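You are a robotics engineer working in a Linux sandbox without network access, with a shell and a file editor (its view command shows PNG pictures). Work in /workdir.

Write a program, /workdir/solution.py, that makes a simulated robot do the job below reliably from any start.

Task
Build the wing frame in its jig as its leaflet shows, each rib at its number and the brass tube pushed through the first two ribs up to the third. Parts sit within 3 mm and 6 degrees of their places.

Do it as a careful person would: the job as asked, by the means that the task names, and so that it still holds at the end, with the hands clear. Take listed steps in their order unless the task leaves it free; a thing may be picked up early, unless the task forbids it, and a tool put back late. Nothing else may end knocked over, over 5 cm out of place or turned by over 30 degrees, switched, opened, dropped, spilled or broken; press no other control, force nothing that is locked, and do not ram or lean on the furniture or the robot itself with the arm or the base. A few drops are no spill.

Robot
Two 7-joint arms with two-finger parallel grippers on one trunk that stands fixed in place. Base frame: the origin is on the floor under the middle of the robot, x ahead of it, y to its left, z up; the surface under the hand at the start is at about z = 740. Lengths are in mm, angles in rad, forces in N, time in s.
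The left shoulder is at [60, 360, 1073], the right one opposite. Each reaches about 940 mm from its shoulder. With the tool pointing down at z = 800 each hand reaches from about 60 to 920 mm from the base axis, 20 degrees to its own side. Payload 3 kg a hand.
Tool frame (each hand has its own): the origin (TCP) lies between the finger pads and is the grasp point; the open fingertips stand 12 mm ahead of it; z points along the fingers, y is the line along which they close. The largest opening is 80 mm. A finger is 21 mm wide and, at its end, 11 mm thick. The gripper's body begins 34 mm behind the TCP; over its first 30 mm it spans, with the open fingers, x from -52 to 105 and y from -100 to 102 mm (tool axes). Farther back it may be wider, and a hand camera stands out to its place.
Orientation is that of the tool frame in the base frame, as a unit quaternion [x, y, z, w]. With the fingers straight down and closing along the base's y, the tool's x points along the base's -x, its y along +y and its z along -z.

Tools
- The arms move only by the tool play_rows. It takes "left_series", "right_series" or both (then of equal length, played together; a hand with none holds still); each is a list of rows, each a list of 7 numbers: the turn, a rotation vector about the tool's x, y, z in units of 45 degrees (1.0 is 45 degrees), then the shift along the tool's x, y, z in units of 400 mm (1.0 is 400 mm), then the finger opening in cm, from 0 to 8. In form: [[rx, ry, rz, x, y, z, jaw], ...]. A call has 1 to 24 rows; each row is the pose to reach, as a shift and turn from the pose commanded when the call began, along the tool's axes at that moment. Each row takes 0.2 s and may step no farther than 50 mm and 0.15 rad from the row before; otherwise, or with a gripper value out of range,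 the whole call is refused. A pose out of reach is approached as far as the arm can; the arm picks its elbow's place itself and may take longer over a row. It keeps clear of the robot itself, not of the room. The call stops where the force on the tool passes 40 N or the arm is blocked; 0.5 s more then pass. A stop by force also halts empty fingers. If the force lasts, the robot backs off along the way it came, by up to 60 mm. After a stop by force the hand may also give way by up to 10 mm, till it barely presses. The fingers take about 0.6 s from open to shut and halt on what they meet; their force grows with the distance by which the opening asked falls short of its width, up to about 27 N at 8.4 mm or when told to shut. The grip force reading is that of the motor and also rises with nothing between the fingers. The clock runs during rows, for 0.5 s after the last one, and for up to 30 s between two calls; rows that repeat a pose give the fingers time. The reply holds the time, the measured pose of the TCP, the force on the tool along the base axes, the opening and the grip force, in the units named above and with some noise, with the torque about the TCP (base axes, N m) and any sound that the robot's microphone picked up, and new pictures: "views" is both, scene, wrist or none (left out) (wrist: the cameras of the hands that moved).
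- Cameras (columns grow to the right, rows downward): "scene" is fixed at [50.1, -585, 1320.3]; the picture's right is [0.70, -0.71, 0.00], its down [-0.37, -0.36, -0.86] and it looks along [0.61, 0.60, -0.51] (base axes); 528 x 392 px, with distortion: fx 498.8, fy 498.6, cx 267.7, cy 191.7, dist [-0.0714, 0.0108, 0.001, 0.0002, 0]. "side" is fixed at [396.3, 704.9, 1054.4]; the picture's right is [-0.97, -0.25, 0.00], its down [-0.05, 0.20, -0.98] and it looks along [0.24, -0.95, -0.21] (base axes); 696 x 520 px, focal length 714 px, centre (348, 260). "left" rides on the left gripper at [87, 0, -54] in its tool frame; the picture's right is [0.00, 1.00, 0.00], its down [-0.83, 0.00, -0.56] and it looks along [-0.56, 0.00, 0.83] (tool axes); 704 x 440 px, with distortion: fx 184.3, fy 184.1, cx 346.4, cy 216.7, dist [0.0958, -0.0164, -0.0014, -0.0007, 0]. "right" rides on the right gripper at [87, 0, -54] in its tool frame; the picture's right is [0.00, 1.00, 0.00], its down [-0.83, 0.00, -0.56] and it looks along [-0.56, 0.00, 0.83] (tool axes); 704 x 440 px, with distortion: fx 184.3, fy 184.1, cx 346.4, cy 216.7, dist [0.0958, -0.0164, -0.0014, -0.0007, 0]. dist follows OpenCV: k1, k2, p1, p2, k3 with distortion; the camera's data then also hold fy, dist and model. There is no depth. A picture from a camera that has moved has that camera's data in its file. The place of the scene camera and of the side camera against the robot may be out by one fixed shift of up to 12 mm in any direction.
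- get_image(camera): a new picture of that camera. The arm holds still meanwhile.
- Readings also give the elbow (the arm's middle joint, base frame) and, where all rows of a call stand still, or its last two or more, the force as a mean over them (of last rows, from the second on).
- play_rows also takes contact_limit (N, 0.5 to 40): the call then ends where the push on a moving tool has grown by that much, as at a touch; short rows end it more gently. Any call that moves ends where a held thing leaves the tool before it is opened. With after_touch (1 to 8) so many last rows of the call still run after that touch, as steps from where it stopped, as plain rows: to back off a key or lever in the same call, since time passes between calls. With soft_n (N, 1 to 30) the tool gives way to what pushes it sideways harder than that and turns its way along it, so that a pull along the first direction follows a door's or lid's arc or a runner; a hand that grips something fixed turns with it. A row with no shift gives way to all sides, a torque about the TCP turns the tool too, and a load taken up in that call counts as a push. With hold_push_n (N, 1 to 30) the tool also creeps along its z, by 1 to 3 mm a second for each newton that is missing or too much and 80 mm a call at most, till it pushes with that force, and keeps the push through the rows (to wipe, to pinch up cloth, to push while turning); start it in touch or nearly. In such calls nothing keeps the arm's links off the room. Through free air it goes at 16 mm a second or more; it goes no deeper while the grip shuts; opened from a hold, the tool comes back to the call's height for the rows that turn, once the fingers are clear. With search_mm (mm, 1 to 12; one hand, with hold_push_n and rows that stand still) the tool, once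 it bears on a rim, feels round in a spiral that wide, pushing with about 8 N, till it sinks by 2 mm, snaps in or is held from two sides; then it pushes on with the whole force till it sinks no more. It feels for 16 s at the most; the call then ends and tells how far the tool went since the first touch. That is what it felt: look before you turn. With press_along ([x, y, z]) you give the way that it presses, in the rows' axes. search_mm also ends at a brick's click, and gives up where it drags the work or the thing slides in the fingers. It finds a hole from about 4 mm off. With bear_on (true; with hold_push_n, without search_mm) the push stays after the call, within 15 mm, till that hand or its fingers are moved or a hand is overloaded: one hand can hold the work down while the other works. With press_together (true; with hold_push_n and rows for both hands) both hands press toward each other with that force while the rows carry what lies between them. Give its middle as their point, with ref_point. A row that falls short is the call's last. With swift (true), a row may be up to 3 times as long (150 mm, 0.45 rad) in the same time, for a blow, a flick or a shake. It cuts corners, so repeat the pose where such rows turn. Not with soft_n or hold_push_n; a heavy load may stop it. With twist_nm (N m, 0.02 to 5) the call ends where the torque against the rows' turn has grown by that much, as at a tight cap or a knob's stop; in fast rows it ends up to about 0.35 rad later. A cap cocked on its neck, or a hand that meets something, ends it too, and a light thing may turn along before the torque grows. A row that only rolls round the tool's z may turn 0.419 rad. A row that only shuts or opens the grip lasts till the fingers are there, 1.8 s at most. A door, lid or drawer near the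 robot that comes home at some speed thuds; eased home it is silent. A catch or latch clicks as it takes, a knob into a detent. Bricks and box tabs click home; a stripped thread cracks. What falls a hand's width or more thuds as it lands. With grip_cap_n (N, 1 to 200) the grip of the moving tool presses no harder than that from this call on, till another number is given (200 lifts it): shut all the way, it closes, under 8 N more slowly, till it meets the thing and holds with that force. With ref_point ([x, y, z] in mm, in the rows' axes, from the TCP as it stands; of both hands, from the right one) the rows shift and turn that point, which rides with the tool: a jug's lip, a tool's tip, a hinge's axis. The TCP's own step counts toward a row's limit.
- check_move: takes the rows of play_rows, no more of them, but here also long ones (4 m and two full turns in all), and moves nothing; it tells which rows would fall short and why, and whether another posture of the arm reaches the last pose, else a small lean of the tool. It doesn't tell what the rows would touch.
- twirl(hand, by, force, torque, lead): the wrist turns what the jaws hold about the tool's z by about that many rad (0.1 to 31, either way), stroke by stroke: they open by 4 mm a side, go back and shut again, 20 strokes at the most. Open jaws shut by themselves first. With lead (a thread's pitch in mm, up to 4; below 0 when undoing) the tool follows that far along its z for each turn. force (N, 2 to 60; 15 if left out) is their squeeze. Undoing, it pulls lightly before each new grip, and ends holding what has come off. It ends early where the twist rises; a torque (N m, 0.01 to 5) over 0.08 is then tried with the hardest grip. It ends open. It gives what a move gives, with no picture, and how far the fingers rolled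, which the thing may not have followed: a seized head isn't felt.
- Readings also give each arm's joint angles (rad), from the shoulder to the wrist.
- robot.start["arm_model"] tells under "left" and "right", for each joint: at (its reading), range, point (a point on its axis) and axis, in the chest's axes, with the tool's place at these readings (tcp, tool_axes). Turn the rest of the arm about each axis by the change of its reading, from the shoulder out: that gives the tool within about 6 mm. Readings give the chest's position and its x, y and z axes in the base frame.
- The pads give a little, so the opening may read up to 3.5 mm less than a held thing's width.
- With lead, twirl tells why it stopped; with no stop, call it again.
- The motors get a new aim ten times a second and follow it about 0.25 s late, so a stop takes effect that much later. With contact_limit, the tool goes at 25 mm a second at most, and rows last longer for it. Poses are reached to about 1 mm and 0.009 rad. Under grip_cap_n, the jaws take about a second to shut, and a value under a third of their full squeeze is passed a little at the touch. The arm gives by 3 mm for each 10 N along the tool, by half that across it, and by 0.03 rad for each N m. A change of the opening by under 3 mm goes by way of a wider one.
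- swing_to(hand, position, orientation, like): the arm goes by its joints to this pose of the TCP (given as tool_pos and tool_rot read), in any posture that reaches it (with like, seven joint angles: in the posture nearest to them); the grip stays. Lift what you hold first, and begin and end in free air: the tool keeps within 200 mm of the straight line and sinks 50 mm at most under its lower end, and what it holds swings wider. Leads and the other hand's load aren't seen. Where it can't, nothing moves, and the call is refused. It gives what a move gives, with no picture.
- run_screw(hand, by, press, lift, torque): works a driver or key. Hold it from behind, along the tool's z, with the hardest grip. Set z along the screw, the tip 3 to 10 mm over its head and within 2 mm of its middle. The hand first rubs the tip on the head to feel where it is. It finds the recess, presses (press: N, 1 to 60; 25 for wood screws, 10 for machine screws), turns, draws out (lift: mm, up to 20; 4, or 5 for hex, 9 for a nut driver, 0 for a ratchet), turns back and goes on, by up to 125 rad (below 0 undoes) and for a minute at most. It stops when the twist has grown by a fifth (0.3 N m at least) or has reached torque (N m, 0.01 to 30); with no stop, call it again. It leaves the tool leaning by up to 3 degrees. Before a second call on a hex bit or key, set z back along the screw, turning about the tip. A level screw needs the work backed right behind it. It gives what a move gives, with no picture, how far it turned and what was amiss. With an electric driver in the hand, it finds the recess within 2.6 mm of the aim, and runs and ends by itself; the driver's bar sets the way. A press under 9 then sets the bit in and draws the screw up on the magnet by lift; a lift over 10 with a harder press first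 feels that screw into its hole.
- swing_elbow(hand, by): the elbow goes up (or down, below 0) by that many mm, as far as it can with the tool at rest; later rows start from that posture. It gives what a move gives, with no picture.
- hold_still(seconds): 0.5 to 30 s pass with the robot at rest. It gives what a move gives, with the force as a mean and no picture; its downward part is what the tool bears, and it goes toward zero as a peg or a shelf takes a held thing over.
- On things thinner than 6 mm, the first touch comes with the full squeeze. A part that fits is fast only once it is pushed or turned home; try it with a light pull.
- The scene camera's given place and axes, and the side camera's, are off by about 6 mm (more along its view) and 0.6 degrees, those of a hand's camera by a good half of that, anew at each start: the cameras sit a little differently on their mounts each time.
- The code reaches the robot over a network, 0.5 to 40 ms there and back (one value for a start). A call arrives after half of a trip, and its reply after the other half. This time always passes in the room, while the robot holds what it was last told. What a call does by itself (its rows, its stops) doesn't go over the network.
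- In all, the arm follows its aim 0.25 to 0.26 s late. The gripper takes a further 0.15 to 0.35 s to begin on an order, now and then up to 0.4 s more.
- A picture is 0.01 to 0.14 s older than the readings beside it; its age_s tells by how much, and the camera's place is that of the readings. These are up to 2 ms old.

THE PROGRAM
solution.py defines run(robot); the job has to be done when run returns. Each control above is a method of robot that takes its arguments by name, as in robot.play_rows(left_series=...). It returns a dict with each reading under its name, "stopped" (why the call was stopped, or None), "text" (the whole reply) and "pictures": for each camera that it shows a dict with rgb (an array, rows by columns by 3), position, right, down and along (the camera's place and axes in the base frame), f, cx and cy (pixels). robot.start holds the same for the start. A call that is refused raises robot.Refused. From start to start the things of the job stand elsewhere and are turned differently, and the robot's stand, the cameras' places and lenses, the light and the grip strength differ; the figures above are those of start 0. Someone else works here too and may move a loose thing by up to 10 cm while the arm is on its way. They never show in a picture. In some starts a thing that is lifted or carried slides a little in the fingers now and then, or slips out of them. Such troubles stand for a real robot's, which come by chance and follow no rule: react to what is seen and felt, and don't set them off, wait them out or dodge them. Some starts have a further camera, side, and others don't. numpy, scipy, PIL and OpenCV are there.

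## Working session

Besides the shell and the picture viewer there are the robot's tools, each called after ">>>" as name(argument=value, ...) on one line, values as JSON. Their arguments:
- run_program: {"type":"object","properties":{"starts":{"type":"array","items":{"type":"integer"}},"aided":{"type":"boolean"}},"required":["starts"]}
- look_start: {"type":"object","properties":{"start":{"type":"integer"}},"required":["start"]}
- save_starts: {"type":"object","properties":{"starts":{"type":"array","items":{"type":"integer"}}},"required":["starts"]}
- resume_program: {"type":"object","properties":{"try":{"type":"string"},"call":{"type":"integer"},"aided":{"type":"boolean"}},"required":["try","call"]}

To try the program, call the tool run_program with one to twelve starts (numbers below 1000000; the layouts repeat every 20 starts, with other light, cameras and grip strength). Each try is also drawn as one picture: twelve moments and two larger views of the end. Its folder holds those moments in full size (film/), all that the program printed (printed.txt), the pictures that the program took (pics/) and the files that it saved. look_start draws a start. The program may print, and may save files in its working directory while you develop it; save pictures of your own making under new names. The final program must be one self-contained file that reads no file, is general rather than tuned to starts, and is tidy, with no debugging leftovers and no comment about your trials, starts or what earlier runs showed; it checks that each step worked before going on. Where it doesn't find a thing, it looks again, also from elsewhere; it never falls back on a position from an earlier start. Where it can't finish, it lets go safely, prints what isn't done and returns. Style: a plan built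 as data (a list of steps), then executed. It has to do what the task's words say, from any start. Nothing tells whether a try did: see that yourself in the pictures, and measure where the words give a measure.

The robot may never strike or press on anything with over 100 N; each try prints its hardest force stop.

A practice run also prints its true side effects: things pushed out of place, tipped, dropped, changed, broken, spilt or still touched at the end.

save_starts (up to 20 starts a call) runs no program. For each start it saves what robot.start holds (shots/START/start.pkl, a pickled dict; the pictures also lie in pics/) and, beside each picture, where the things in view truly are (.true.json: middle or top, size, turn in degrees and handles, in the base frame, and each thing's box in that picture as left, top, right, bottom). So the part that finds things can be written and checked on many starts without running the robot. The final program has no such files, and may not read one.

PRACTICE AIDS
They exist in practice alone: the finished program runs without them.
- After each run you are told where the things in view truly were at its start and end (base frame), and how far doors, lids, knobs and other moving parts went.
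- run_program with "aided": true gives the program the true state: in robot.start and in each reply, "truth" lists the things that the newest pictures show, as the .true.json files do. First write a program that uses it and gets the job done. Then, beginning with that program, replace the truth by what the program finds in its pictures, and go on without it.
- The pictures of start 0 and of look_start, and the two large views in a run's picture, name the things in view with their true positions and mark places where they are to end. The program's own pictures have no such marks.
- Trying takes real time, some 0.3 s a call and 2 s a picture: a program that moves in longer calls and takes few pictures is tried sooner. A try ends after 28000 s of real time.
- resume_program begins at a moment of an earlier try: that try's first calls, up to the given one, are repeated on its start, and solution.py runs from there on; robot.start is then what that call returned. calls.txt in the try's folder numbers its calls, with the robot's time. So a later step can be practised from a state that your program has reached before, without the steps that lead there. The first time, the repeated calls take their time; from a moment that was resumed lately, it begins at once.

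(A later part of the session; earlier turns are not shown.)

```bash
cd /workdir; wc -l src/*; cat src/a_geometry* src/b_models*
```

```text
  160 src/a_geometry.py
  195 src/b_models.py
  252 src/c_vision.py
  177 src/d_hand.py
  266 src/e_bench.py
  226 src/f_grip.py
  285 src/g_steps.py
  101 src/h_plan.py
 1662 total
"""Builds the model wing frame in its jig, following the leaflet.

Every thing on the bench is modelled as convex pieces. The hand cameras find
the things by fitting those models to the edges in their pictures; the same
models give the clearances for each grip. Lengths are in mm, and angles in
degrees unless they are part of a rotation vector.
"""
import contextlib
import copy
import functools
import itertools
from dataclasses import dataclass, replace

import cv2
import numpy as np
from scipy.ndimage import gaussian_filter1d, map_coordinates
from scipy.optimize import linear_sum_assignment
from scipy.spatial import ConvexHull
from scipy.spatial.transform import Rotation


class Setback(Exception):
    """A step did not work out; it can be tried again after a new look."""


class OutOfReach(Setback):
    """An arm did not get all the way to its goal."""


# ---------------------------------------------------------------- geometry

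def pose(shift=(0, 0, 0), **turns):
    """A 4 x 4 pose: the shift, then the named turns (x=, y=, z=) in order."""
    result = np.eye(4)
    for axis, angle in turns.items():
        result[:3, :3] = result[:3, :3] @ cv2.Rodrigues(np.radians(angle) * np.eye(3)["xyz".index(axis)])[0]
    result[:3, 3] = shift
    return result


def twist(six):
    """The pose of a shift and a rotation vector."""
    result = pose(six[:3])
    result[:3, :3] = Rotation.from_rotvec(six[3:]).as_matrix()
    return result


def untwist(frame):
    return np.r_[frame[:3, 3], Rotation.from_matrix(frame[:3, :3]).as_rotvec()]


def inverse(frame):
    result = np.eye(4)
    result[:3, :3] = frame[:3, :3].T
    result[:3, 3] = -frame[:3, :3].T @ frame[:3, 3]
    return result


def apply(frame, points):
    return np.asarray(points, float) @ frame[:3, :3].T + frame[:3, 3]


def moved(frame, shift):
    """The pose shifted along the base axes."""
    return pose(shift) @ frame


def between(first, second, share):
    """The pose that lies this share of the way from the first to the second."""
    return first @ twist(untwist(inverse(first) @ second) * share)


def heading(frame):
    return np.degrees(np.arctan2(frame[1, 0], frame[0, 0]))


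def unit(vectors):
    return vectors / np.maximum(np.linalg.norm(vectors, axis=-1, keepdims=True), 1e-9)


def box(xs, ys, zs):
    return np.array(list(itertools.product(xs, ys, zs)), float)


def prism(outline, ys):
    """An outline in x and z, drawn out along y."""
    return np.array([(x, y, z) for y in ys for x, z in outline], float)


def circle(radius, sides=16):
    angles = np.arange(sides) * 2 * np.pi / sides
    return radius * np.c_[np.cos(angles), np.sin(angles)]


class Shape:
    """Convex pieces, with points sampled along their edges."""

    def __init__(self, pieces, spacing=2.5):
        faces, samples = [], []
        for corners in pieces:
            planes = []
            for plane in ConvexHull(corners).equations:
                if not any(np.allclose(plane, known, atol=1e-5) for known in planes):
                    planes.append(plane)
            planes = np.array(planes)
            faces.append(planes)
            touching = np.abs(corners @ planes[:, :3].T + planes[:, 3]) < 1e-3
            for a, b in itertools.combinations(range(len(corners)), 2):
                shared = np.flatnonzero(touching[a] & touching[b])
                if len(shared) == 2:
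                    edge = corners[b] - corners[a]
                    length = np.linalg.norm(edge)
                    count = int(np.clip(length / spacing, min(3, np.ceil(length / 1.5)), 60))
                    samples += [np.vstack([corners[a] + edge * (i + 0.5) / count, edge / length,
                                           planes[shared, :3]]) for i in range(count)]
        samples = np.array(samples)
        self.points, self.tangents, self.normals = samples[:, 0], samples[:, 1], samples[:, 2:]
        self.planes = np.tile([0.0, 0, 0, -1], (len(faces), max(map(len, faces)), 1))
        for row, planes in zip(self.planes, faces):
            row[:len(planes)] = planes
        self.corners = np.vstack(pieces)
        self.low, self.high = self.corners.min(0), self.corners.max(0)
        self.middle = (self.low + self.high) / 2
        self.centres = np.array([(p.min(0) + p.max(0)) / 2 for p in pieces])
        self.radii = np.array([np.linalg.norm(np.ptp(p, axis=0)) / 2 for p in pieces])

    def hit(self, origin, rays):
        """How far each ray goes before it meets the shape (inf if it misses)."""
        towards = self.centres - origin
        aside = np.sum(towards ** 2, 1) - (rays @ towards.T) ** 2
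        ray, piece = np.nonzero(aside < self.radii ** 2)
        planes = self.planes[piece]
        rate = np.einsum("ijk,ik->ij", planes[..., :3], rays[ray]) + 1e-12
        crossing = -(planes[..., :3] @ origin + planes[..., 3]) / rate
        enter = np.where(rate < 0, crossing, -np.inf).max(1)
        leave = np.where(rate > 0, crossing, np.inf).min(1)
        met = (enter < leave) & (enter > 0)
        distance = np.full(len(rays), np.inf)
        np.minimum.at(distance, ray[met], enter[met])
        return distance

    def clearance(self, points, limit):
        """About how far the nearest of the points is outside the shape, up to the limit."""
        points = points[np.all((points > self.low - limit) & (points < self.high + limit), axis=1)]
        apart = np.linalg.norm(points[:, None] - self.centres, axis=2) - self.radii
        point, piece = np.nonzero(apart < limit)
        planes = self.planes[piece]
        heights = np.einsum("ijk,ik->ij", planes[..., :3], points[point]) + planes[..., 3]
        heights[~planes[..., :3].any(2)] = -np.inf
        return heights.max(1).min(initial=limit)


def distance(first, first_pose, second, second_pose, limit):
    """About how far two shapes are apart, up to the limit; below 0 they overlap."""
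    into = inverse(second_pose) @ first_pose
    corners = apply(into, first.corners)
    if np.any(corners.min(0) > second.high + limit) or np.any(corners.max(0) < second.low - limit):
        return limit
    return min(second.clearance(apply(into, first.points), limit),
               first.clearance(apply(inverse(into), second.points), limit))


# ---------------------------------------------------------------- the kit
#
# The jig's frame lies on its plan sheet: x runs from the leading to the
# trailing edge and y from the tip to the root. A part's frame has x along its
# length, from nose to tail or from tip to root, and y across it.

TABLE = 740.0
BOARD = 14.2
SEAT = 12.7
RIB_CRADLE = 7.9
SPAR_X = -33.5
RIB_YS = 160.0 - 44.0 * np.arange(7)
STRIP_HALF = 147.0
STRIP_Y = 16.8
WEB_TOP = 13.8
TUBE_HOLE = (22.0, 0.0, 9.0)
TUBE_HALF = 50.0
SLOTS = 32.0 * np.arange(-3, 4)

# Colour mixes in which a thing stands out from its surroundings.
WOOD = (1.0, 0.0, -1.0)
DARK = (-0.3, -0.6, -0.1)
GREY = (0.4, -1.0, 0.2)
PAPER = (1.0, -0.9, 0.0)


# How far a thing may be from where it is thought to be: mm along, then degrees about its axes.
STANDING = (10.0, 10.0, 0.005, 0.002, 0.002, 3.0)
LYING = (3.0, 3.0, 0.4, 0.05, 0.02, 2.0)
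ASLANT = (3.0, 3.0, 8.0, 0.3, 8.0, 3.0)
TUMBLED = (5.0, 5.0, 5.0, 12.0, 6.0, 6.0)
SLACK = {"fixture": STANDING, "tube": ASLANT}


@dataclass(eq=False)
class Thing:
    name: str
    kind: str
    shape: Shape
    colour: tuple
    home: np.ndarray = None
    bulk: Shape = None
    lines: np.ndarray = None
    stop: float = 0.0
    pose: np.ndarray = None
    last_pose: np.ndarray = None
    tumbled: bool = False

    def __post_init__(self):
        self.bulk = self.bulk or self.shape

    @property
    def middle(self):
        return apply(self.pose, self.bulk.middle)

    @property
    def slack(self):
        return SLACK.get(self.kind, TUMBLED if self.tumbled else LYING)

    def both_ways(self):
        """Its pose, and that pose turned end for end."""
        return [self.pose, pose(self.middle, z=180) @ moved(self.pose, -self.middle)]

    def forget(self):
        if self.pose is not None:
            self.last_pose, self.pose = self.pose, None


def strip_line(root_x, sweep):
    """The place of a strip that moves by sweep along x from one rib to the next."""
    slope = sweep / 44.0
    return pose((root_x + slope * (STRIP_Y - RIB_YS[0]), STRIP_Y, SEAT), z=-np.degrees(np.arctan(slope)))


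LEADING_LINE, SPAR_LINE, TRAILING_LINE = strip_line(-74.2, -2), strip_line(SPAR_X, 0), strip_line(71.35, 6)
# The heights of the stops at the strips' root ends.
LEADING_STOP, SPAR_STOP, TRAILING_STOP = 8.0, 19.9, 5.8


def cradle(place, half, top):
    """A post with a chamfered slot along its y."""
    outer = half + 3.4
    wall = np.array([(half, 0), (outer, 0), (outer, top), (half + 2, top), (half, top - 2.4)])
    pieces = [box((-outer, outer), (-3.5, 3.5), (-SEAT, 0))]
    pieces += [prism(wall * (side, 1), (-3.5, 3.5)) for side in (-1, 1)]
    return [apply(place, piece) for piece in pieces]


def jig_model():
    posts = [box((-45.4, 14.3), (-152.4, -134.5), (0, SEAT))]
    for x, y in itertools.product((-49.5, 11.5), RIB_YS):
        posts += cradle(pose((x, y, SEAT), z=90), 2.44, RIB_CRADLE)
    for line, half, stop in ((LEADING_LINE, 4.47, LEADING_STOP), (SPAR_LINE, 4.47, SPAR_STOP),
                             (TRAILING_LINE, 8.45, TRAILING_STOP)):
        for y in (138, 50, -82):
            posts += cradle(line @ pose((0, (y - STRIP_Y) / line[1, 1], 0)), half, 5.9)
        x = apply(line, (0, 150.7, 0))[0]
        posts.append(box((x - 4.85, x + 4.85), (164.6, 170.4), (0, SEAT + stop)))
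    pins = [box((x - 2.5, x + 2.5), (-146, -141), (SEAT, SEAT + 12)) for x in (-33.5, 2.5)]
    board = box((-96, 96), (-187, 187), (-BOARD, 0))
    printed = [[(x, y, 0), (1, 0, 0)] for k, y in enumerate(RIB_YS) for x in np.arange(-60 + 1.5 * k, 62 - 6.2 * k, 2)]
    printed += [[(x, y, 0), (0, 1, 0)] for x in (-29.5, -37.5) for y in np.arange(-130, 130, 3)]
    return Thing("jig", "fixture", Shape(posts), DARK, bulk=Shape(posts + pins + [board]), lines=np.array(printed))


def jig_rims():
    """The edges of the jig's board, which are of bare wood."""
    return [Shape([box(np.multiply(xs, side), np.multiply(ys, side), (-BOARD, 0))])
            for xs, ys in (((91, 96), (-187, 187)), ((-96, 96), (182, 187))) for side in (-1, 1)]


def holder_model():
    pieces = [box((-110, 110), (-43, 43), (0, 5))]
    for y in (-32.5, 30):
        ys = (y - 4.5, y + 4.5)
        pieces.append(box((-106, 106), ys, (5, 12)))
        pieces += [box((x + 2.5 * side, x + 6 * side), ys, (12, 19)) for x in SLOTS for side in (-1, 1)]
    return Thing("rib holder", "fixture", Shape(pieces), GREY)


def rack_model():
    pieces = [box((-57.5, 61.5), (-125, 125), (0, 6))]
    pieces += [box((-57.5, 57.5), (y - 4, y + 4), (6, 18)) for y in (-114.5, -35.5, 35.5, 114.5)]
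    pieces += [box((x - 1.5, x + 1.5), (y - 4, y + 4), (18, 23)) for x in (-54, -42) for y in (-35.5, 35.5)]
    return Thing("stick holder", "fixture", Shape(pieces), GREY)


def leaflet_model():
    """The leaning card; its frame lies under the middle of its lower edge."""
    card = prism([(0, 4), (150, 265), (152, 265), (2, 4)], (-210, 210))
    stand = prism([(-5, 0), (151, 265), (230, 265), (100, 0)], (-210, 210))
    return Thing("leaflet", "fixture", Shape([card]), PAPER, bulk=Shape([stand]))


def rib_model(k):
    nose, tail, notch = -35.7 + 2 * k, 96.0 - 6 * k, 4.45
    front = [(nose + 1.2, 0), (nose, 1.2), (-notch, 0)]
    front += [(nose + (-notch - nose) * share, z) for share, z in ((0, 10), (0.25, 13.8), (0.6, 17.3), (1, 20.3))]
    rear = [(tail - 1.2, 0), (tail, 1.2), (notch, 0)]
    rear += [(notch + (tail - notch) * share, z) for share, z in ((0, 20.1), (0.27, 18.6), (0.6, 13.4), (1, 5))]
    pieces = [prism(front, (-2, 2)), prism(rear, (-2, 2)), box((-notch - 1, notch + 1), (-2, 2), (6.15, WEB_TOP))]
    return Thing(f"rib {k + 1}", "rib", Shape(pieces), WOOD, home=pose((SPAR_X, RIB_YS[k], SEAT)))


def strip_model(name, section, line, stop):
    corners = apply(pose(z=-90), prism(section, (-STRIP_HALF, STRIP_HALF)))
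    return Thing(name, "strip", Shape([corners]), WOOD, home=line @ pose(z=90), stop=stop)


def block_model():
    profile = [(0.02, 0), (0, 3.4), (0, 10.1), (0.14, 18), (0.31, 19.7), (0.51, 18.4), (1, 2.8), (1, 0)]
    sections = [(15, -51.4, 51.7, 1), (-3.1, -47.3, 48.5, 0.95), (-13.5, -36.7, 37.5, 0.7), (-15.1, -29.9, 29.8, 0.59)]
    corners = [(nose + (tail - nose) * share, y, z * scale) for y, nose, tail, scale in sections for share, z in profile]
    return Thing("tip block", "block", Shape([np.array(corners)]), WOOD, home=pose((-12.8, -145.4, SEAT)))


def tube_model():
    corners = np.vstack([prism(circle(4), (2 - TUBE_HALF, TUBE_HALF - 2)), prism(circle(3), (-TUBE_HALF, TUBE_HALF))])
    home = pose((SPAR_X, RIB_YS[2] + 2 + TUBE_HALF, SEAT)) @ pose(TUBE_HOLE, z=90)
    return Thing("tube", "tube", Shape([apply(pose(z=-90), corners)]), WOOD, home=home)


def kit():
    spar = [(-3.2, 0), (-4, 0.8), (-4, 5.2), (-3.2, 6), (3.2, 6), (4, 5.2), (4, 0.8), (3.2, 0)]
    leading = [(-3, 0), (4, 0), (4, 10), (0, 8.7), (-3, 6.8), (-4, 3.5), (-4, 1.2)]
    trailing = [(-8, 0), (8, 0), (8, 1.9), (-8, 5.5)]
    things = [jig_model(), holder_model(), rack_model(), leaflet_model(),
              strip_model("trailing edge", trailing, TRAILING_LINE, TRAILING_STOP),
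              strip_model("leading edge", leading, LEADING_LINE, LEADING_STOP),
              strip_model("lower spar", spar, SPAR_LINE, SPAR_STOP),
              strip_model("upper spar", spar, moved(SPAR_LINE, (0, 0, WEB_TOP)), SPAR_STOP - WEB_TOP),
              *map(rib_model, range(7)), block_model(), tube_model()]
    return {thing.name: thing for thing in things}


@functools.lru_cache(maxsize=None)
def gripper_shape(opening):
    """Fingers, body, camera and wrist in the tool's frame, for a whole-numbered opening."""
    pieces = [box((-half, half), side * (opening / 2 + np.array([0, thick])), zs) for side in (-1, 1)
              for half, thick, zs in ((10.9, 11.9, (-3.7, 12)), (12.1, 22.7, (-20, -3.7)), (12.1, 29, (-34, -20)))]
    pieces.append(box((-34, 34), (-101, 101), (-105, -33)))
    pieces.append(box((-52, 87), (-24, 24), (-105, -44)))
    pieces.append(prism(circle(20, 8) + (87, -54), (-22, 22)))
    pieces.append(box((-52, 52), (-52, 52), (-230, -105)))
    return Shape(pieces, spacing=6.0)


def fingers_as_seen(opening):
    """The fingers' pads and shanks as the camera sees them."""
    pad = [(0, 10), (14, 10), (16, -9), (0, -9)]
    shank = [(5, -6), (17, -4), (28, -22), (28, -40), (12, -40), (12, -22)]
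    return [np.array([(x, side * (opening / 2 + y), z) for x in (-11, 11) for y, z in outline])
            for side in (-1, 1) for outline in (pad, shank)]
```

```bash
cd /workdir; cat src/c_vision* src/d_hand*
```

```text
# ---------------------------------------------------------------- vision

class View:
    """One picture of a hand's camera."""

    def __init__(self, hand, picture):
        self.hand, self.tool = hand, hand.tool
        self.rgb = np.asarray(picture["rgb"], np.float32)
        self.focal = np.array([picture["f"], picture.get("fy", picture["f"])])
        self.centre = np.array([picture["cx"], picture["cy"]])
        self.dist = picture.get("dist", np.zeros(5))
        self.given = pose(picture["position"])
        self.given[:3, :3] = np.transpose([picture["right"], picture["down"], picture["along"]])
        self.clear = np.zeros(self.rgb.shape[:2], np.uint8)
        self.clear[6:-66, 6:-6] = 1
        for piece in fingers_as_seen(hand.gap):
            blank_out(self.clear, self.project(apply(self.tool, piece)), 1 if hand.gap < 40 else 12)

    @property
    def frame(self):
        return self.given @ self.hand.mount_error

    def project(self, points):
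        """The pixels of base-frame points; those out of the lens's range land far outside."""
        local = apply(inverse(self.frame), points)
        x, y = np.moveaxis(local[..., :2] / np.maximum(local[..., 2:], 1e-3), -1, 0)
        k1, k2, p1, p2, k3 = self.dist
        x, y = np.clip(x, -5, 5), np.clip(y, -5, 5)
        r2 = np.minimum(x * x + y * y, 4.5)
        gain = 1 + r2 * (k1 + r2 * (k2 + r2 * k3))
        bent = (x * gain + 2 * p1 * x * y + p2 * (r2 + 2 * x * x), y * gain + p1 * (r2 + 2 * y * y) + 2 * p2 * x * y)
        return np.stack(bent, -1) * self.focal + self.centre

    def usable(self, pixels):
        """Whether the pixels lie in the picture, clear of the gripper."""
        return sample(self.clear, pixels, order=0) > 0

    def without(self, outlines):
        """This view with the outlines, each a set of base-frame points, blanked out."""
        view = copy.copy(self)
        view.clear = self.clear.copy()
        for points in outlines:
            blank_out(view.clear, self.project(points), 3)
        return view

    def classes(self):
        """How much each pixel looks like wood, dark plastic, paper and the mat; the gripper's body gives the white."""
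        white = np.median(self.rgb[-40:-5, 200:-200], axis=(0, 1))
        rgb = cv2.GaussianBlur(self.rgb, (0, 0), 0.6) / white
        red, green, blue = np.moveaxis(rgb, -1, 0)
        level = rgb.mean(2)
        wood = ramp((red - blue) / (0.4 * level + 0.6), 0.09, 0.22) * ramp(red - green, -0.08, -0.02)
        mat = ramp((green - red) / (level + 0.05), 0.1, 0.22)
        plain, light = np.clip(1 - wood - mat, 0, 1), ramp(level, 0.45, 0.65)
        return np.dstack([wood, plain * (1 - light), plain * light, mat]).astype(np.float32)


def blank_out(image, pixels, border):
    outline = cv2.convexHull(np.int32(pixels.round()))
    cv2.fillConvexPoly(image, outline, 0)
    cv2.polylines(image, [outline], True, 0, border)


def ramp(values, low, high):
    return np.clip((values - low) / (high - low), 0, 1)


def sample(image, pixels, order=1):
    return map_coordinates(image, [pixels[..., 1], pixels[..., 0]], order=order)


def overhead(views, mix, points):
    """The mix of classes that the views show on a level grid of points, the steep and near views counting most."""
    total, weights = 0.0, 1e-12
    for view in views:
        pixels = view.project(points).astype(np.float32)
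        sight = view.frame[:3, 3] - points
        weight = sight[..., 2] ** 4 / np.sum(sight ** 2, -1) ** 3
        weight *= cv2.remap(view.clear, pixels, None, cv2.INTER_NEAREST)
        total += weight * cv2.remap(view.classes[..., :len(mix)] @ np.float32(mix), pixels, None, cv2.INTER_LINEAR)
        weights += weight
    return total / weights


def level_grid(xs, ys, z):
    return np.stack(np.broadcast_arrays(xs[None], ys[:, None], z), -1)


def outside(points, region):
    """How far each point lies outside the outline of the region's points, as seen from above."""
    lines = ConvexHull(region[:, :2]).equations
    return (points[..., :2] @ lines[:, :2].T + lines[:, 2]).max(-1)


def find_mat(views):
    """The corners of the green mat that covers the bench, as far as it is near."""
    grid = level_grid(np.arange(350, 1000, 4), np.arange(-600, 600, 4), TABLE)
    green = cv2.morphologyEx(np.uint8(overhead(views, (0, 0, 0, 1), grid) > 0.5), cv2.MORPH_OPEN, np.ones((4, 4)))
    patches = cv2.connectedComponents(green)[1]
    points = grid[patches == 1 + np.argmax(np.bincount(patches.ravel())[1:])]
    return points[ConvexHull(points[:, :2]).vertices]


def stencil(corners, cell):
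    """Points and weights that add up to 1 on a footprint and 0 around it; the ends count as much as the middle."""
    low, high = corners[:, :2].min(0), corners[:, :2].max(0)
    axes = [np.arange(a - 5 * cell, b + 5 * cell, cell / 2) for a, b in zip(low, high)]
    points = np.stack(np.meshgrid(*axes), -1).reshape(-1, 2)
    out = outside(points, corners)
    long = np.argmax(high - low)
    along = points[:, long] - (low + high)[long] / 2
    beyond = np.abs(along) - (high - low)[long] / 2
    abreast = (points[:, 1 - long] > low[1 - long]) & (points[:, 1 - long] < high[1 - long])
    inside, ring = out < 0, (out > 1.5 * cell) & (out < 4.5 * cell)
    weights = (inside / inside.sum() - (ring & (beyond < 0)) / np.sum(ring & (beyond < 0))) / 3
    for end in (along < 0, along > 0):
        within, past = inside & end & (beyond > -4 * cell), ring & end & abreast & (beyond > 0)
        weights += (within / within.sum() - past / past.sum()) / 3
    return points[weights != 0], weights[weights != 0]


def search(views, corners, mix, centre, span, yaws, cell=1.5, taken=()):
    """The best place (score, pose) for a footprint within the span of the centre, whose z is the height to look at.

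    The outlines in taken belong to other things and are blanked out.
    """
    points, weights = stencil(corners, cell)
    radius = int(np.linalg.norm(points, axis=1).max() / cell) + 2
    counts = np.ceil(np.broadcast_to(span, 2) / cell).astype(int)
    xs, ys = (middle + cell * np.arange(-count - radius, count + radius + 1) for middle, count in zip(centre, counts))
    grid = level_grid(xs, ys, centre[2])
    seen = overhead(views, mix, grid).astype(np.float32)
    for other in taken:
        blank_out(seen, (other[:, :2] - (xs[0], ys[0])) / cell, 2)
    best = (-np.inf, None)
    for yaw in yaws:
        cells = np.int32((points @ pose(z=yaw)[:2, :2].T / cell).round()) + radius
        kernel = np.zeros((2 * radius + 1,) * 2, np.float32)
        np.add.at(kernel, (cells[:, 1], cells[:, 0]), weights)
        _, score, _, (column, row) = cv2.minMaxLoc(cv2.matchTemplate(seen, kernel, cv2.TM_CCORR))
        if score > best[0]:
            best = (score, pose(grid[row + radius, column + radius], z=yaw))
    return best


def outline_samples(view, thing, others):
    """The thing's edges that stand out against the background: points and directions across them, in its frame."""
    shape, eye = thing.shape, apply(inverse(thing.pose), view.frame[:3, 3])
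    sight = shape.points - eye
    facing = np.einsum("ijk,ik->ij", shape.normals, unit(sight))
    rim = (facing[:, 0] * facing[:, 1] < 0) & view.usable(view.project(apply(thing.pose, shape.points)))
    points, sight = shape.points[rim], sight[rim]
    across = unit(np.cross(shape.tangents[rim], sight))
    across *= np.sign(np.einsum("ik,ijk->i", across, shape.normals[rim]))[:, None]
    depth = np.linalg.norm(sight, axis=1)
    pixel = across * depth[:, None] / (1.2 * view.focal[0])
    free = np.isfinite(shape.hit(eye, unit(sight - 1.2 * pixel)))
    for steps in (0.3, 2.5):
        free &= np.isinf(shape.hit(eye, unit(sight + steps * pixel)))
    free &= shape.hit(eye, unit(sight - 0.05 * pixel)) > depth - 1.5
    points, across, tangents, pixel, depth = (a[free] for a in (points, across, shape.tangents[rim], pixel, depth))
    free = np.ones(len(points), bool)
    for other in others:
        into = inverse(other.pose) @ thing.pose
        for steps in (-2, 2.5):
            met = other.bulk.hit(apply(into, eye), unit(points + steps * pixel - eye) @ into[:3, :3].T)
            free &= np.isinf(met) if other.colour == thing.colour and steps > 0 else met > depth - 1.5
    return points[free], across[free], tangents[free]


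def printed_samples(view, thing, others):
    """The points of the thing's printed lines that nothing covers."""
    points, tangents = thing.lines[:, 0], thing.lines[:, 1]
    across = np.cross(tangents, (0, 0, 1))
    free = view.usable(view.project(apply(thing.pose, points)))
    for other in (thing, *others):
        into = inverse(other.pose) @ thing.pose
        eye = apply(inverse(other.pose), view.frame[:3, 3])
        for side in (-2.5, 2.5):
            sight = apply(into, points[free] + side * across[free]) - eye
            free[free] = other.bulk.hit(eye, unit(sight)) > np.linalg.norm(sight, axis=1) - 1
    return points[free], across[free], tangents[free]


def find_edges(view, thing, samples, reach, printed):
    """Looks across each sample for the picture's edge or line, as far as reach pixels.

    Gives the points that were in sight, the pixels found, the directions across them, and which were found.
    """
    points, across, tangents = samples
    pixels, ahead, aside = (view.project(apply(thing.pose, points + 0.1 * step)) for step in (0, tangents, across))
    normals = unit(ahead - pixels) @ [[0, 1], [-1, 0]]
    normals *= np.sign(np.sum((aside - pixels) * normals, 1))[:, None]
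    seen = view.usable(pixels + 2.5 * normals) & view.usable(pixels - 2.5 * normals)
    points, pixels, normals = points[seen], pixels[seen], normals[seen]
    offsets = np.arange(-reach - 5, reach + 5.1, 0.25)
    profiles = sample(view.rgb @ np.float32(thing.colour), pixels[:, None] + normals[:, None] * offsets[:, None])
    if printed:
        strength, least = -gaussian_filter1d(profiles, 6, order=2) * 36, 1.5
    else:
        strength, least = -gaussian_filter1d(profiles, 3.5, order=1) * 4, 3.5
    peaks = np.zeros_like(strength)
    inner = strength[:, 1:-1]
    peaks[:, 1:-1] = inner * ((inner >= strength[:, :-2]) & (inner > strength[:, 2:]))
    best = np.argmax(peaks * (np.abs(offsets) <= reach) * (1 - 0.5 * np.abs(offsets) / reach), 1).clip(1, len(offsets) - 2)
    before, peak, after = (strength[np.arange(len(best)), best + k] for k in (-1, 0, 1))
    offset = offsets[best] + 0.125 * (before - after) / np.minimum(before - 2 * peak + after, -1e-6)
    return points, pixels + normals * offset[:, None], normals, (peak > least) & (np.abs(offset) <= reach)


def fit(views, thing, spread, others=(), reaches=(6, 3, 2), calibrate=False):
    """Moves the thing's pose till its edges lie on the pictures'; gives the share of them that then do.

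    spread: how far the pose may be off, in mm along and degrees about the thing's axes. With calibrate,
    the views are of one hand and the error of its camera's mount is found as well.
    """
    start, swell = thing.pose, 0.0
    firmness = 1 / np.r_[spread[:3], np.radians(spread[3:]), 0.15, np.r_[5, 5, 5, 0.01, 0.01, 0.01][:6 * calibrate]]
    share = 0.0
    for reach in reaches:
        found = [(view, False, *find_edges(view, thing, outline_samples(view, thing, others), reach, False))
                 for view in views]
        if thing.lines is not None:
            found += [(view, True, *find_edges(view, thing, printed_samples(view, thing, others), reach, True))
                      for view in views]
        for _ in range(4):
            slopes, misses, hits = [], [], []
            for view, printed, points, pixels, normals, good in found:
                placed = apply(thing.pose, points)
                now = view.project(placed)
                slope = np.stack([np.sum((view.project(placed + step) - now) * normals, 1) for step in 0.01 * np.eye(3)], 1) / 0.01
                own, lens = slope @ thing.pose[:3, :3], slope @ view.frame[:3, :3]
                columns = [own, np.cross(points, own), np.full((len(points), 1), 1.0 - printed)]
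                if calibrate:
                    columns += [-lens, -np.cross(apply(inverse(view.frame), placed), lens)]
                slopes.append(np.hstack(columns))
                misses.append(np.sum((pixels - now) * normals, 1) - swell * (not printed))
                hits.append(good)
            slopes, misses, hits = map(np.concatenate, (slopes, misses, hits))
            weights = hits / (1 + (misses / (reach / 4)) ** 2)
            off = np.r_[untwist(inverse(start) @ thing.pose), swell, untwist(views[0].hand.mount_error)[:6 * calibrate]]
            step = np.linalg.solve(slopes.T * weights @ slopes + np.diag(firmness ** 2),
                                   slopes.T @ (weights * misses) - firmness ** 2 * off)
            thing.pose = thing.pose @ twist(step[:6])
            swell += step[6]
            if calibrate:
                views[0].hand.mount_error = views[0].hand.mount_error @ twist(step[7:])
        share = np.sum(hits & (np.abs(misses) < 1.0)) / (len(misses) + 5)
    return share


# ---------------------------------------------------------------- the hands

DOWN = pose(y=180)
CAMERA = np.array([87.0, 0.0, -54.0])
WIDE = 80.0
UP = np.array([0.0, 0.0, 1.0])


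def tool_pose(place, yaw=0.0, lean=0.0, roll=0.0):
    """Fingers down. At yaw 0 the camera is on the robot's side; lean points the fingers away from it."""
    return pose(place, z=yaw, y=-lean, x=roll) @ DOWN


def camera_pose(place, yaw=0.0, lean=0.0, roll=0.0):
    """The tool's pose that puts its camera at the place."""
    return tool_pose(place, yaw, lean, roll) @ pose(-CAMERA)


class Hand:
    """One arm with its gripper and camera."""

    def __init__(self, robot, side):
        self.robot, self.side = robot, side
        self.sign = 1 if side == "left" else -1
        self.shoulder = np.array([60.0, 360.0 * self.sign, 1073.0])
        self.rest = tool_pose((600, 560 * self.sign, 1000))
        self.mount_error = np.eye(4)
        # What it holds, that part's pose in the tool's frame, and its pose where it was picked up.
        self.load = self.hold = self.origin = None
        self.read(robot.start)
        self.aim, self.jaw, self.first_joints = self.tool, WIDE, self.joints

    def read(self, reply):
        self.tool = pose(reply[f"{self.side}_tool_pos"])
        self.tool[:3, :3] = Rotation.from_quat(reply[f"{self.side}_tool_rot"]).as_matrix()
        self.gap, self.joints = reply[f"{self.side}_finger_gap"], list(reply[f"{self.side}_joint angles"])
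        self.force = np.array(reply.get(f"{self.side}_mean force", reply[f"{self.side}_ft_force"]), float)
        if self.load:
            self.load.pose = self.tool @ self.hold

    @property
    def body(self):
        return Thing("gripper", "fixture", gripper_shape(round(self.gap)), DARK, pose=self.tool)

    def look(self):
        return View(self, self.robot.get_image(camera=self.side)["pictures"][self.side])

    def bearing(self, place):
        """The direction from the shoulder to the place."""
        return np.degrees(np.arctan2(*(place - self.shoulder)[1::-1]))

    def yaw(self, tool):
        """The tool's yaw, counted within the wrist's travel, and how far that is from the travel's middle."""
        axes = tool @ DOWN
        yaw = np.degrees(np.arctan2(axes[1, 0] - axes[0, 1], axes[0, 0] + axes[1, 1]))
        middle = self.bearing(tool[:3, 3]) - 45 * self.sign
        off = (yaw - middle + 180) % 360 - 180
        return middle + off, abs(off)

    def spare_reach(self, tool):
        """How many mm the arm has to spare at this pose; below 0 it is out of reach."""
        out = apply(tool, (0, 0, -207)) - self.shoulder
        along = out @ tool[:3, 2]
        stretch = np.hypot(np.linalg.norm(out - along * tool[:3, 2]) - 88, along)
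        return min(713 - stretch, stretch - 260, 4 * (148 - self.yaw(tool)[1]))

    def path(self, start, end, step=40.0, ease=True):
        """Poses for rows from start to end, turning the way that the wrist allows."""
        yaws = self.yaw(start)[0], self.yaw(end)[0]
        tilts = [pose(z=-yaw) @ moved(tool, -tool[:3, 3]) for yaw, tool in zip(yaws, (start, end))]
        turn = np.radians(abs(yaws[1] - yaws[0])) + np.linalg.norm(untwist(inverse(tilts[0]) @ tilts[1])[3:])
        shift = end[:3, 3] - start[:3, 3]
        rows = max(np.linalg.norm(shift) / step, turn / min(0.13, step / 150))
        count = int(max(1.5 * rows, np.sqrt(20 * rows)) if ease else rows) + 1
        shares = np.arange(1, count + 1) / count
        shares = shares ** 2 * (3 - 2 * shares) if ease else shares
        return [pose(start[:3, 3] + shift * share, z=np.interp(share, (0, 1), yaws)) @ between(*tilts, share)
                for share in shares]

    def rows(self, tools):
        steps = [untwist(inverse(self.aim) @ tool) for tool in tools]
        return {f"{self.side}_series": [[*map(float, step[3:] / (np.pi / 4)), *map(float, step[:3] / 400), self.jaw / 10]
                                        for step in steps]}

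    def can_go(self, *stops):
        """Asks the robot whether the arm would get through these poses."""
        legs = [self.path(start, end, ease=False) for start, end in zip((self.aim, *stops), stops)]
        tools = [tool for leg in legs for tool in leg[::-(len(leg) * len(legs) // 24 + 1)][::-1]]
        reply = self.robot.check_move(**self.rows(tools))
        note("can_go", self.side, reply["text"])
        return f"{self.side} hand would fall short" not in reply

    def play(self, tools, jaw=None, **options):
        """Runs through the poses, one to a row; tells whether a touch stopped it."""
        self.jaw = self.jaw if jaw is None else float(np.clip(jaw, 0, WIDE))
        for first in range(0, len(tools), 24):
            batch = tools[first:first + 24]
            reply = self.robot.play_rows(**self.rows(batch), **options)
            self.read(reply)
            stopped, miss = reply["stopped"], untwist(inverse(batch[-1]) @ self.tool)
            if stopped and "left the tool" in stopped and self.load:
                self.load.forget()
                self.load.tumbled, self.load = True, None
            elif stopped and "contact_limit" in options:
                start, way = self.aim[:3, 3], (batch[-1] - self.aim)[:3, 3]
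                self.aim = between(self.aim, batch[-1], (self.tool[:3, 3] - start) @ way / max(way @ way, 1e-6))
                return True
            if stopped or "hold_push_n" not in options and max(np.linalg.norm(miss[:3]) / 12, np.linalg.norm(miss[3:]) / 0.08) > 1:
                self.aim = self.tool
                note("SHORT", batch[-1], self.tool, self.spare_reach(batch[-1]), reply["text"].split("\n")[0], reply[f"{self.side}_joint angles"])
                raise Setback(f"the {self.side} hand {stopped}") if stopped else OutOfReach(f"the {self.side} hand fell short")
            self.aim = batch[-1]
        return False

    def go(self, *stops, jaw=None, step=40.0):
        tools = [self.aim]
        for stop in stops:
            if not np.allclose(stop, tools[-1], atol=1e-3):
                tools += self.path(tools[-1], stop, step)
        self.play(tools[1:] + tools[-1:], jaw)
        # Rows count from the robot's own aim, which the readings show only roughly.
        self.aim = between(self.aim, self.tool, 0.3)

    def unwind(self):
        """Swings the arm back to its first posture if its shoulder has wound round, which would shorten its reach."""
        if abs(self.joints[0] - self.first_joints[0]) > 1.8:
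            note("UNWIND", self.joints)
            with contextlib.suppress(self.robot.Refused):
                self.read(self.robot.swing_to(hand=self.side, position=self.aim[:3, 3].tolist(), like=self.first_joints,
                                              orientation=Rotation.from_matrix(self.aim[:3, :3]).as_quat().tolist()))
                self.aim = self.tool
            note("UNWOUND", self.joints, self.tool)

    def settle_on(self, goal, tolerance=0.35):
        """Corrects the pose until the readings show it at the goal."""
        self.go(goal, step=12.0)
        for _ in range(6):
            miss = untwist(inverse(goal) @ self.tool)
            if np.hypot(*miss[:2]) < tolerance and abs(miss[2]) < 2 * tolerance and np.abs(miss[3:]).max() < tolerance / 100:
                break
            self.aim = between(self.aim, self.tool, 0.5)
            self.play([goal])

    def feel(self, goal, limit=2.0, step=0.8):
        """Moves slowly toward the goal; tells whether it touched something on the way."""
        return self.play(self.path(self.aim, goal, step, ease=False), contact_limit=limit)

    def bear(self, tools, way, force, **options):
        """Runs through the poses while creeping along the way to keep up that force."""
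        self.play(tools, hold_push_n=force, press_along=[*map(float, way @ self.aim[:3, :3])], **options)
        self.aim = self.tool

    def press(self, way, force, far):
        """Creeps along the way, giving to the sides, till that force holds it up; tells whether it did so soon enough."""
        start = self.tool
        while (self.tool - start)[:3, 3] @ way < far:
            before = self.tool
            self.bear([self.aim] * 4, way, force, soft_n=1)
            note("press", (self.tool - start)[:3, 3], self.force)
            if np.linalg.norm((self.tool - before)[:3, 3]) < 0.25:
                return True
        return False

    def drag(self, shift, force=3.0):
        """Moves level by the shift while bearing down with the force; ends early where the fingers sink."""
        start = self.tool
        for stop in self.path(start, moved(start, shift), 9.0, ease=False):
            sunk = (self.tool - start)[2, 3]
            note("drag", (self.tool - start)[:3, 3], self.force)
            if sunk < -2.5:
                break
            self.bear(self.path(self.aim, moved(stop, sunk * UP), 1.5, ease=False), -UP, force)

    def set_jaw(self, opening, **options):
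        self.play([self.aim] * 3, opening, **options)
```

```bash
cd /workdir; cat src/e_bench*
```

```text
# ---------------------------------------------------------------- the bench

RACK_PLACES = {"trailing edge": 48, "leading edge": 21, "lower spar": -2, "upper spar": -25}
JIG_VIEWS = (((-20, 0, 165), 0, -20), ((-120, 0, 95), 0, 20), ((-70, -50, 120), 40, 0),
             ((-20, -100, 110), 80, 10), ((-20, 100, 110), -80, 10))


def overlooks(place):
    """Poses from which a hand's camera sees the place, the nearest first."""
    return [camera_pose(place + (-back, aside, up), yaw, lean)
            for back, up, lean in ((30, 170, -15), (90, 150, 0), (150, 150, 10))
            for aside, yaw in ((70, -20), (-70, 20), (0, 0))]


class Bench:
    """The two hands, and what is known of the things before them."""

    def __init__(self, robot):
        self.things = kit()
        self.jig, self.holder, self.rack, self.leaflet = (
            self.things[name] for name in ("jig", "rib holder", "stick holder", "leaflet"))
        self.hands = [Hand(robot, "right"), Hand(robot, "left")]
        self.built = []
        self.tried = []
        self.mat = None
        self.calibrated = False
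        self.shifts = itertools.cycle((0, 35, -25, 70))

    def known(self, *but):
        return [thing for thing in self.things.values() if thing.pose is not None and thing not in but]

    def other(self, hand):
        return self.hands[hand is self.hands[0]]

    def home(self, part):
        return self.jig.pose @ part.home

    def has_tried(self, tool):
        """Whether fingers have set to work at about this pose before."""
        steps = [untwist(inverse(tool) @ earlier) for earlier in self.tried]
        return any(np.linalg.norm(step[:3]) < 5 and np.linalg.norm(step[3:]) < 0.05 for step in steps)

    # ---- room to move

    def fits(self, shape, place, margin, *but):
        """Whether the shape, put there, keeps this far from the table and the things."""
        if apply(place, shape.corners)[:, 2].min() < TABLE + min(margin, 0.8):
            return False
        return all(distance(shape, place, thing.bulk, thing.pose, margin) >= margin for thing in self.known(*but))

    def is_free(self, hand, tool, opening, margin=6.0):
        """Whether the hand, with what it holds, can stand at this pose in free air."""
        gripper, other = gripper_shape(round(opening)), self.other(hand).body
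        return (hand.spare_reach(tool) > -3 and self.fits(gripper, tool, margin, hand.load)
                and distance(gripper, tool, other.shape, other.pose, 4 * margin) >= 4 * margin
                and (not hand.load or self.fits(hand.load.shape, tool @ hand.hold, margin, hand.load)))

    def park(self, hand):
        if np.abs(hand.aim - hand.rest).max() > 20:
            self.travel(hand, hand.rest, alone=False)
            note("parked", hand.joints)
            hand.unwind()

    def travel(self, hand, goal, jaw=None, alone=True):
        """Takes the hand to the goal by a clear way; to be alone, it waits for the other one, if empty, to make room."""
        if alone and not self.other(hand).load:
            self.park(self.other(hand))
        opening = hand.gap if jaw is None else max(jaw, hand.gap)
        near = np.linalg.norm((goal - hand.aim)[:3, 3]) < 150
        for height, back in ((0, 0), (835, 0), (890, 0), (950, 0), (950, 70), (1000, 150))[1 - near:]:
            ups = [moved(tool, (0, 0, max(0, height - tool[2, 3]))) for tool in (hand.aim, goal)]
            over = [moved(tool, (-back, 0, 0)) for tool in ups]
            if all(self.is_free(hand, tool, opening, 4.0) for tool in hand.path(*over, 20, ease=False)):
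                if height:
                    hand.go(ups[0], over[0])
                return hand.go(over[1], ups[1], goal, jaw=jaw)
        raise Setback(f"no clear way for the {hand.side} hand")

    # ---- looking

    def look_from(self, hand, tools, enough=99):
        """Pictures from those of the poses that the hand can take."""
        views = []
        for tool in tools:
            if len(views) < enough and not hand.load and hand.spare_reach(tool) > 0 and self.is_free(hand, tool, WIDE):
                with contextlib.suppress(OutOfReach):
                    self.travel(hand, tool, WIDE)
                views.append(hand.look())
        return views

    def place(self, thing, where):
        """Sets a thing's pose; the parts that are built move with the jig."""
        thing.pose = where
        for part in self.built if thing is self.jig else ():
            part.pose = self.home(part)

    def fit(self, views, thing, spread=LYING, reaches=(6, 3, 2), calibrate=False):
        """Refines a thing's pose; gives the share of its edges that the pictures confirm."""
        note("fit?", thing.name, thing.pose)
        share = fit(views, thing, spread, self.known(thing), reaches, calibrate) if views else 0.0
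        self.place(thing, thing.pose)
        note("fit", thing.name, len(views), share, thing.pose)
        return share

    def spot(self, views, thing, places, span, turns, level=0.0, mix=(1, 0, 0), cell=1.5):
        """Searches round each of the places for the thing's footprint, and moves the thing to the best."""
        taken = [apply(other.pose, other.shape.corners) for other in self.known(thing)
                 if other.kind != "fixture" and thing.kind != "fixture"]
        found = []
        for place in places:
            lying = moved(place, -place[:3, 3])
            score, best = search(views, apply(pose(z=-heading(place)) @ lying, thing.bulk.corners), mix,
                                 place[:3, 3] + (0, 0, level), span, heading(place) + np.asarray(turns), cell, taken)
            found.append((score, moved(best, (0, 0, -level)) @ pose(z=-heading(place)) @ lying))
        score, best = max(found, key=lambda item: item[0])
        self.place(thing, best)
        note("spot", thing.name, score, thing.pose)
        return score

    def best_fit(self, views, thing, starts, spread=LYING, reaches=(8, 4, 2)):
        """Fits the thing from each of the poses, and keeps the best."""
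        results = []
        for start in starts:
            self.place(thing, start)
            results.append((self.fit(views, thing, spread, reaches), thing.pose))
        share, best = max(results, key=lambda item: item[0])
        self.place(thing, best)
        return share

    def fit_loose(self, views, part, starts):
        """Fits a loose part. The tube may lie aslant, unless it is down on the table."""
        share = self.best_fit(views, part, starts, part.slack, (6, 3, 2))
        if part.kind == "tube" and part.pose[2, 3] < TABLE + 6.5:
            share = self.best_fit(views, part, [pose((*part.pose[:2, 3], TABLE + 4), z=heading(part.pose))], LYING, (4, 2))
        return share

    def survey(self):
        """Looks over the whole bench, each time from other places, and finds every thing anew."""
        shift = next(self.shifts)
        views = []
        for hand in self.hands:
            views += self.look_from(hand, [camera_pose((680 - shift, y * hand.sign + shift, 1000), -90 * hand.sign, -22)
                                           for y in (285, 165, 45)])
        for thing in self.things.values():
            thing.forget()
        if not self.calibrated:
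            self.find_fixtures(views, 0.0)
            self.calibrate(views)
        self.find_fixtures(views, 0.4)
        self.mat = find_mat(views)
        loose = [part for part in self.things.values() if part.kind != "fixture" and part not in self.built]
        self.find_ribs(views, [part for part in loose if part.kind == "rib"])
        for part in loose:
            self.find_part(views, part)
        for fixture in (self.rack, self.holder):
            self.fit(views, fixture, STANDING)
        for part in loose:
            if part.pose is None:
                self.hunt(views, part)

    def find_fixtures(self, views, least_share):
        score = self.spot(views, self.jig, [pose((650, -50, TABLE + BOARD))], (200, 300), range(-90, 90, 2), 0, (0, 0.5, 1), 3)
        if self.best_fit(views, self.jig, self.jig.both_ways(), STANDING, (10, 6, 3)) < least_share or score < 0.25:
            raise Setback("the jig was not found")
        behind = pose(apply(self.jig.pose, (180, 0, -BOARD)))
        self.spot(views, self.rack, [behind], 120, range(-30, 31, 2), 4, (0.5, 1, 0), 2)
        self.fit(views, self.rack, STANDING)
        self.spot(views, self.holder, [pose((620, 150, TABLE))], (170, 230), range(-90, 90, 2), 5, (0.5, 1, 0), 2)
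        self.fit(views, self.holder, STANDING)
        foot = box((0, 12), (-210, 210), (0, 1))
        self.leaflet.pose = search(views, foot, (0.3, 0, 1), apply(self.rack.pose, (80, 90, 0)), (100, 130), range(-15, 16), 2)[1]
        self.fit(views, self.leaflet, STANDING, (12, 8, 4, 2))

    def calibrate(self, overview):
        """Finds how each hand's camera sits on its mount, from pictures of the jig."""
        for hand in self.hands[::-1]:
            middle = self.jig.pose @ pose((0, 20 + 80 * hand.sign, 0))
            overview = overview + self.look_from(hand, [middle @ camera_pose(*view) for view in JIG_VIEWS])
        for hand, spread in zip(self.hands, (STANDING, (0.003,) * 6)):
            views = [view for view in overview if view.hand is hand]
            if self.fit(views, self.jig, spread, (10, 6, 3, 2), calibrate=True) < 0.7:
                raise Setback("the pictures of the jig do not agree")
            note("mount", hand.side, hand.mount_error)
        self.calibrated = True

    def find_ribs(self, views, ribs):
        """Tells by their lengths which rib stands in which slot of the holder."""
        if not ribs:
            return
        views = views + self.look_from(self.hands[1], [
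            self.holder.pose @ camera_pose((x, 10, 170), 0, -15) for x in (-70, 0, 60)])
        self.fit(views, self.holder, STANDING)
        choices = []
        for turn in (0, 180):
            slots = [self.holder.pose @ pose(z=turn) @ pose((x, -15.5, 12), z=90) for x in SLOTS]
            scores = np.array([[search(views, rib.shape.corners, (1, 0, 0), slot[:3, 3] + (0, 0, 4), 3, [heading(slot)])[0]
                                for slot in slots] for rib in ribs])
            pairs = linear_sum_assignment(scores, maximize=True)
            note("ribs", turn, pairs[1], scores[pairs])
            choices.append((scores[pairs].sum(), [slots[k] for k in pairs[1]]))
        for rib, slot in zip(ribs, max(choices, key=lambda choice: choice[0])[1]):
            rib.pose = slot

    def find_part(self, views, part):
        """Looks for a part where it is kept and where it was last; its pose stays unknown if it is at neither."""
        if part.tumbled:
            part.pose = None
            return
        if part.kind == "strip":
            place = self.rack.pose @ pose((RACK_PLACES[part.name], 0, 18), z=90)
            self.spot(views, part, [place], (8, 15), np.arange(-3, 3.1, 0.5), 3)
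        elif part.kind == "rib":
            self.spot(views, part, [part.pose], 3, [0], 4)
        elif part.kind == "block":
            self.spot(views, part, [pose((700, 50, z)) for z in (TABLE, TABLE + BOARD)], (220, 330), range(0, 360, 4), 4)
        else:
            places = [self.rack.pose @ pose((-48, 0, z), z=90) for z in (4, 13, 22)]
            self.spot(views, part, places, (70, 120), range(-90, 90, 3))
        starts = part.both_ways() if part.kind == "block" else [part.pose]
        if part.last_pose is not None:
            starts.append(part.last_pose)
        share = self.fit_loose(views, part, starts)
        note("found", part.name, share, part.pose)
        if share < 0.6:
            part.pose = None

    def look_round(self, place):
        """Close pictures of a place from several sides."""
        hand = max(self.hands, key=lambda hand: hand.spare_reach(camera_pose(place)))
        ring = [camera_pose((place[0] + x, place[1] + y, 905), yaw, lean) for x, y, yaw, lean in (
            (-80, 0, 0, -5), (-15, -80, 30, -15), (0, 0, 0, -20), (-15, 80, -30, -15), (70, 0, -90 * hand.sign, -20))]
        return self.look_from(hand, ring + overlooks(place), 5)

    def sightings(self, views, part, centre, span, dismissed):
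        """The poses, one for each way up and each height, in which the part best matches wood that nothing explains."""
        outlines = [apply(thing.pose, thing.shape.points) for thing in self.known(part, self.jig, self.holder, self.rack)]
        views = [view.without(outlines + [apply(self.jig.pose, rim.points) for rim in jig_rims()] + dismissed) for view in views]
        found = []
        for roll, level in itertools.product((0,) if part.kind == "tube" else (0, 90, 180, 270), range(4, 60, 12)):
            lying = pose(x=roll) @ pose(-part.shape.middle)
            score, place = search(views, apply(lying, part.shape.corners), (1, 0, 0), (*centre[:2], TABLE + level), span,
                                  range(0, 360, 2 if part.kind == "strip" else 4), 2.0)
            found.append((score, place @ lying))
        found.sort(key=lambda item: -item[0])
        note("sightings", [item[0] for item in found[:4]], found[0][1])
        return [place for _, place in found]

    def hunt(self, views, part):
        """Looks for a part that has strayed. It may lie any way up, on the mat or across other things."""
        centre = self.jig.middle if part.last_pose is None else apply(part.last_pose, part.shape.middle)
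        part.tumbled, dismissed = True, []
        for span in (120, 300, 300):
            rough = self.sightings(views, part, centre, span, dismissed)[0]
            near = self.look_round(apply(rough, part.shape.middle))
            starts = []
            for part.pose in self.sightings(near + views, part, apply(rough, part.shape.middle), 40, dismissed)[:8]:
                starts += part.both_ways()
            dump(self, part, views, near, rough)
            share = self.best_fit(near + views, part, starts, part.slack, (10, 6, 3, 2))
            note("hunted", part.name, share, part.middle, part.pose)
            if share > 0.6:
                return
            part.pose = None
            dismissed.append(apply(rough, part.shape.points))
```

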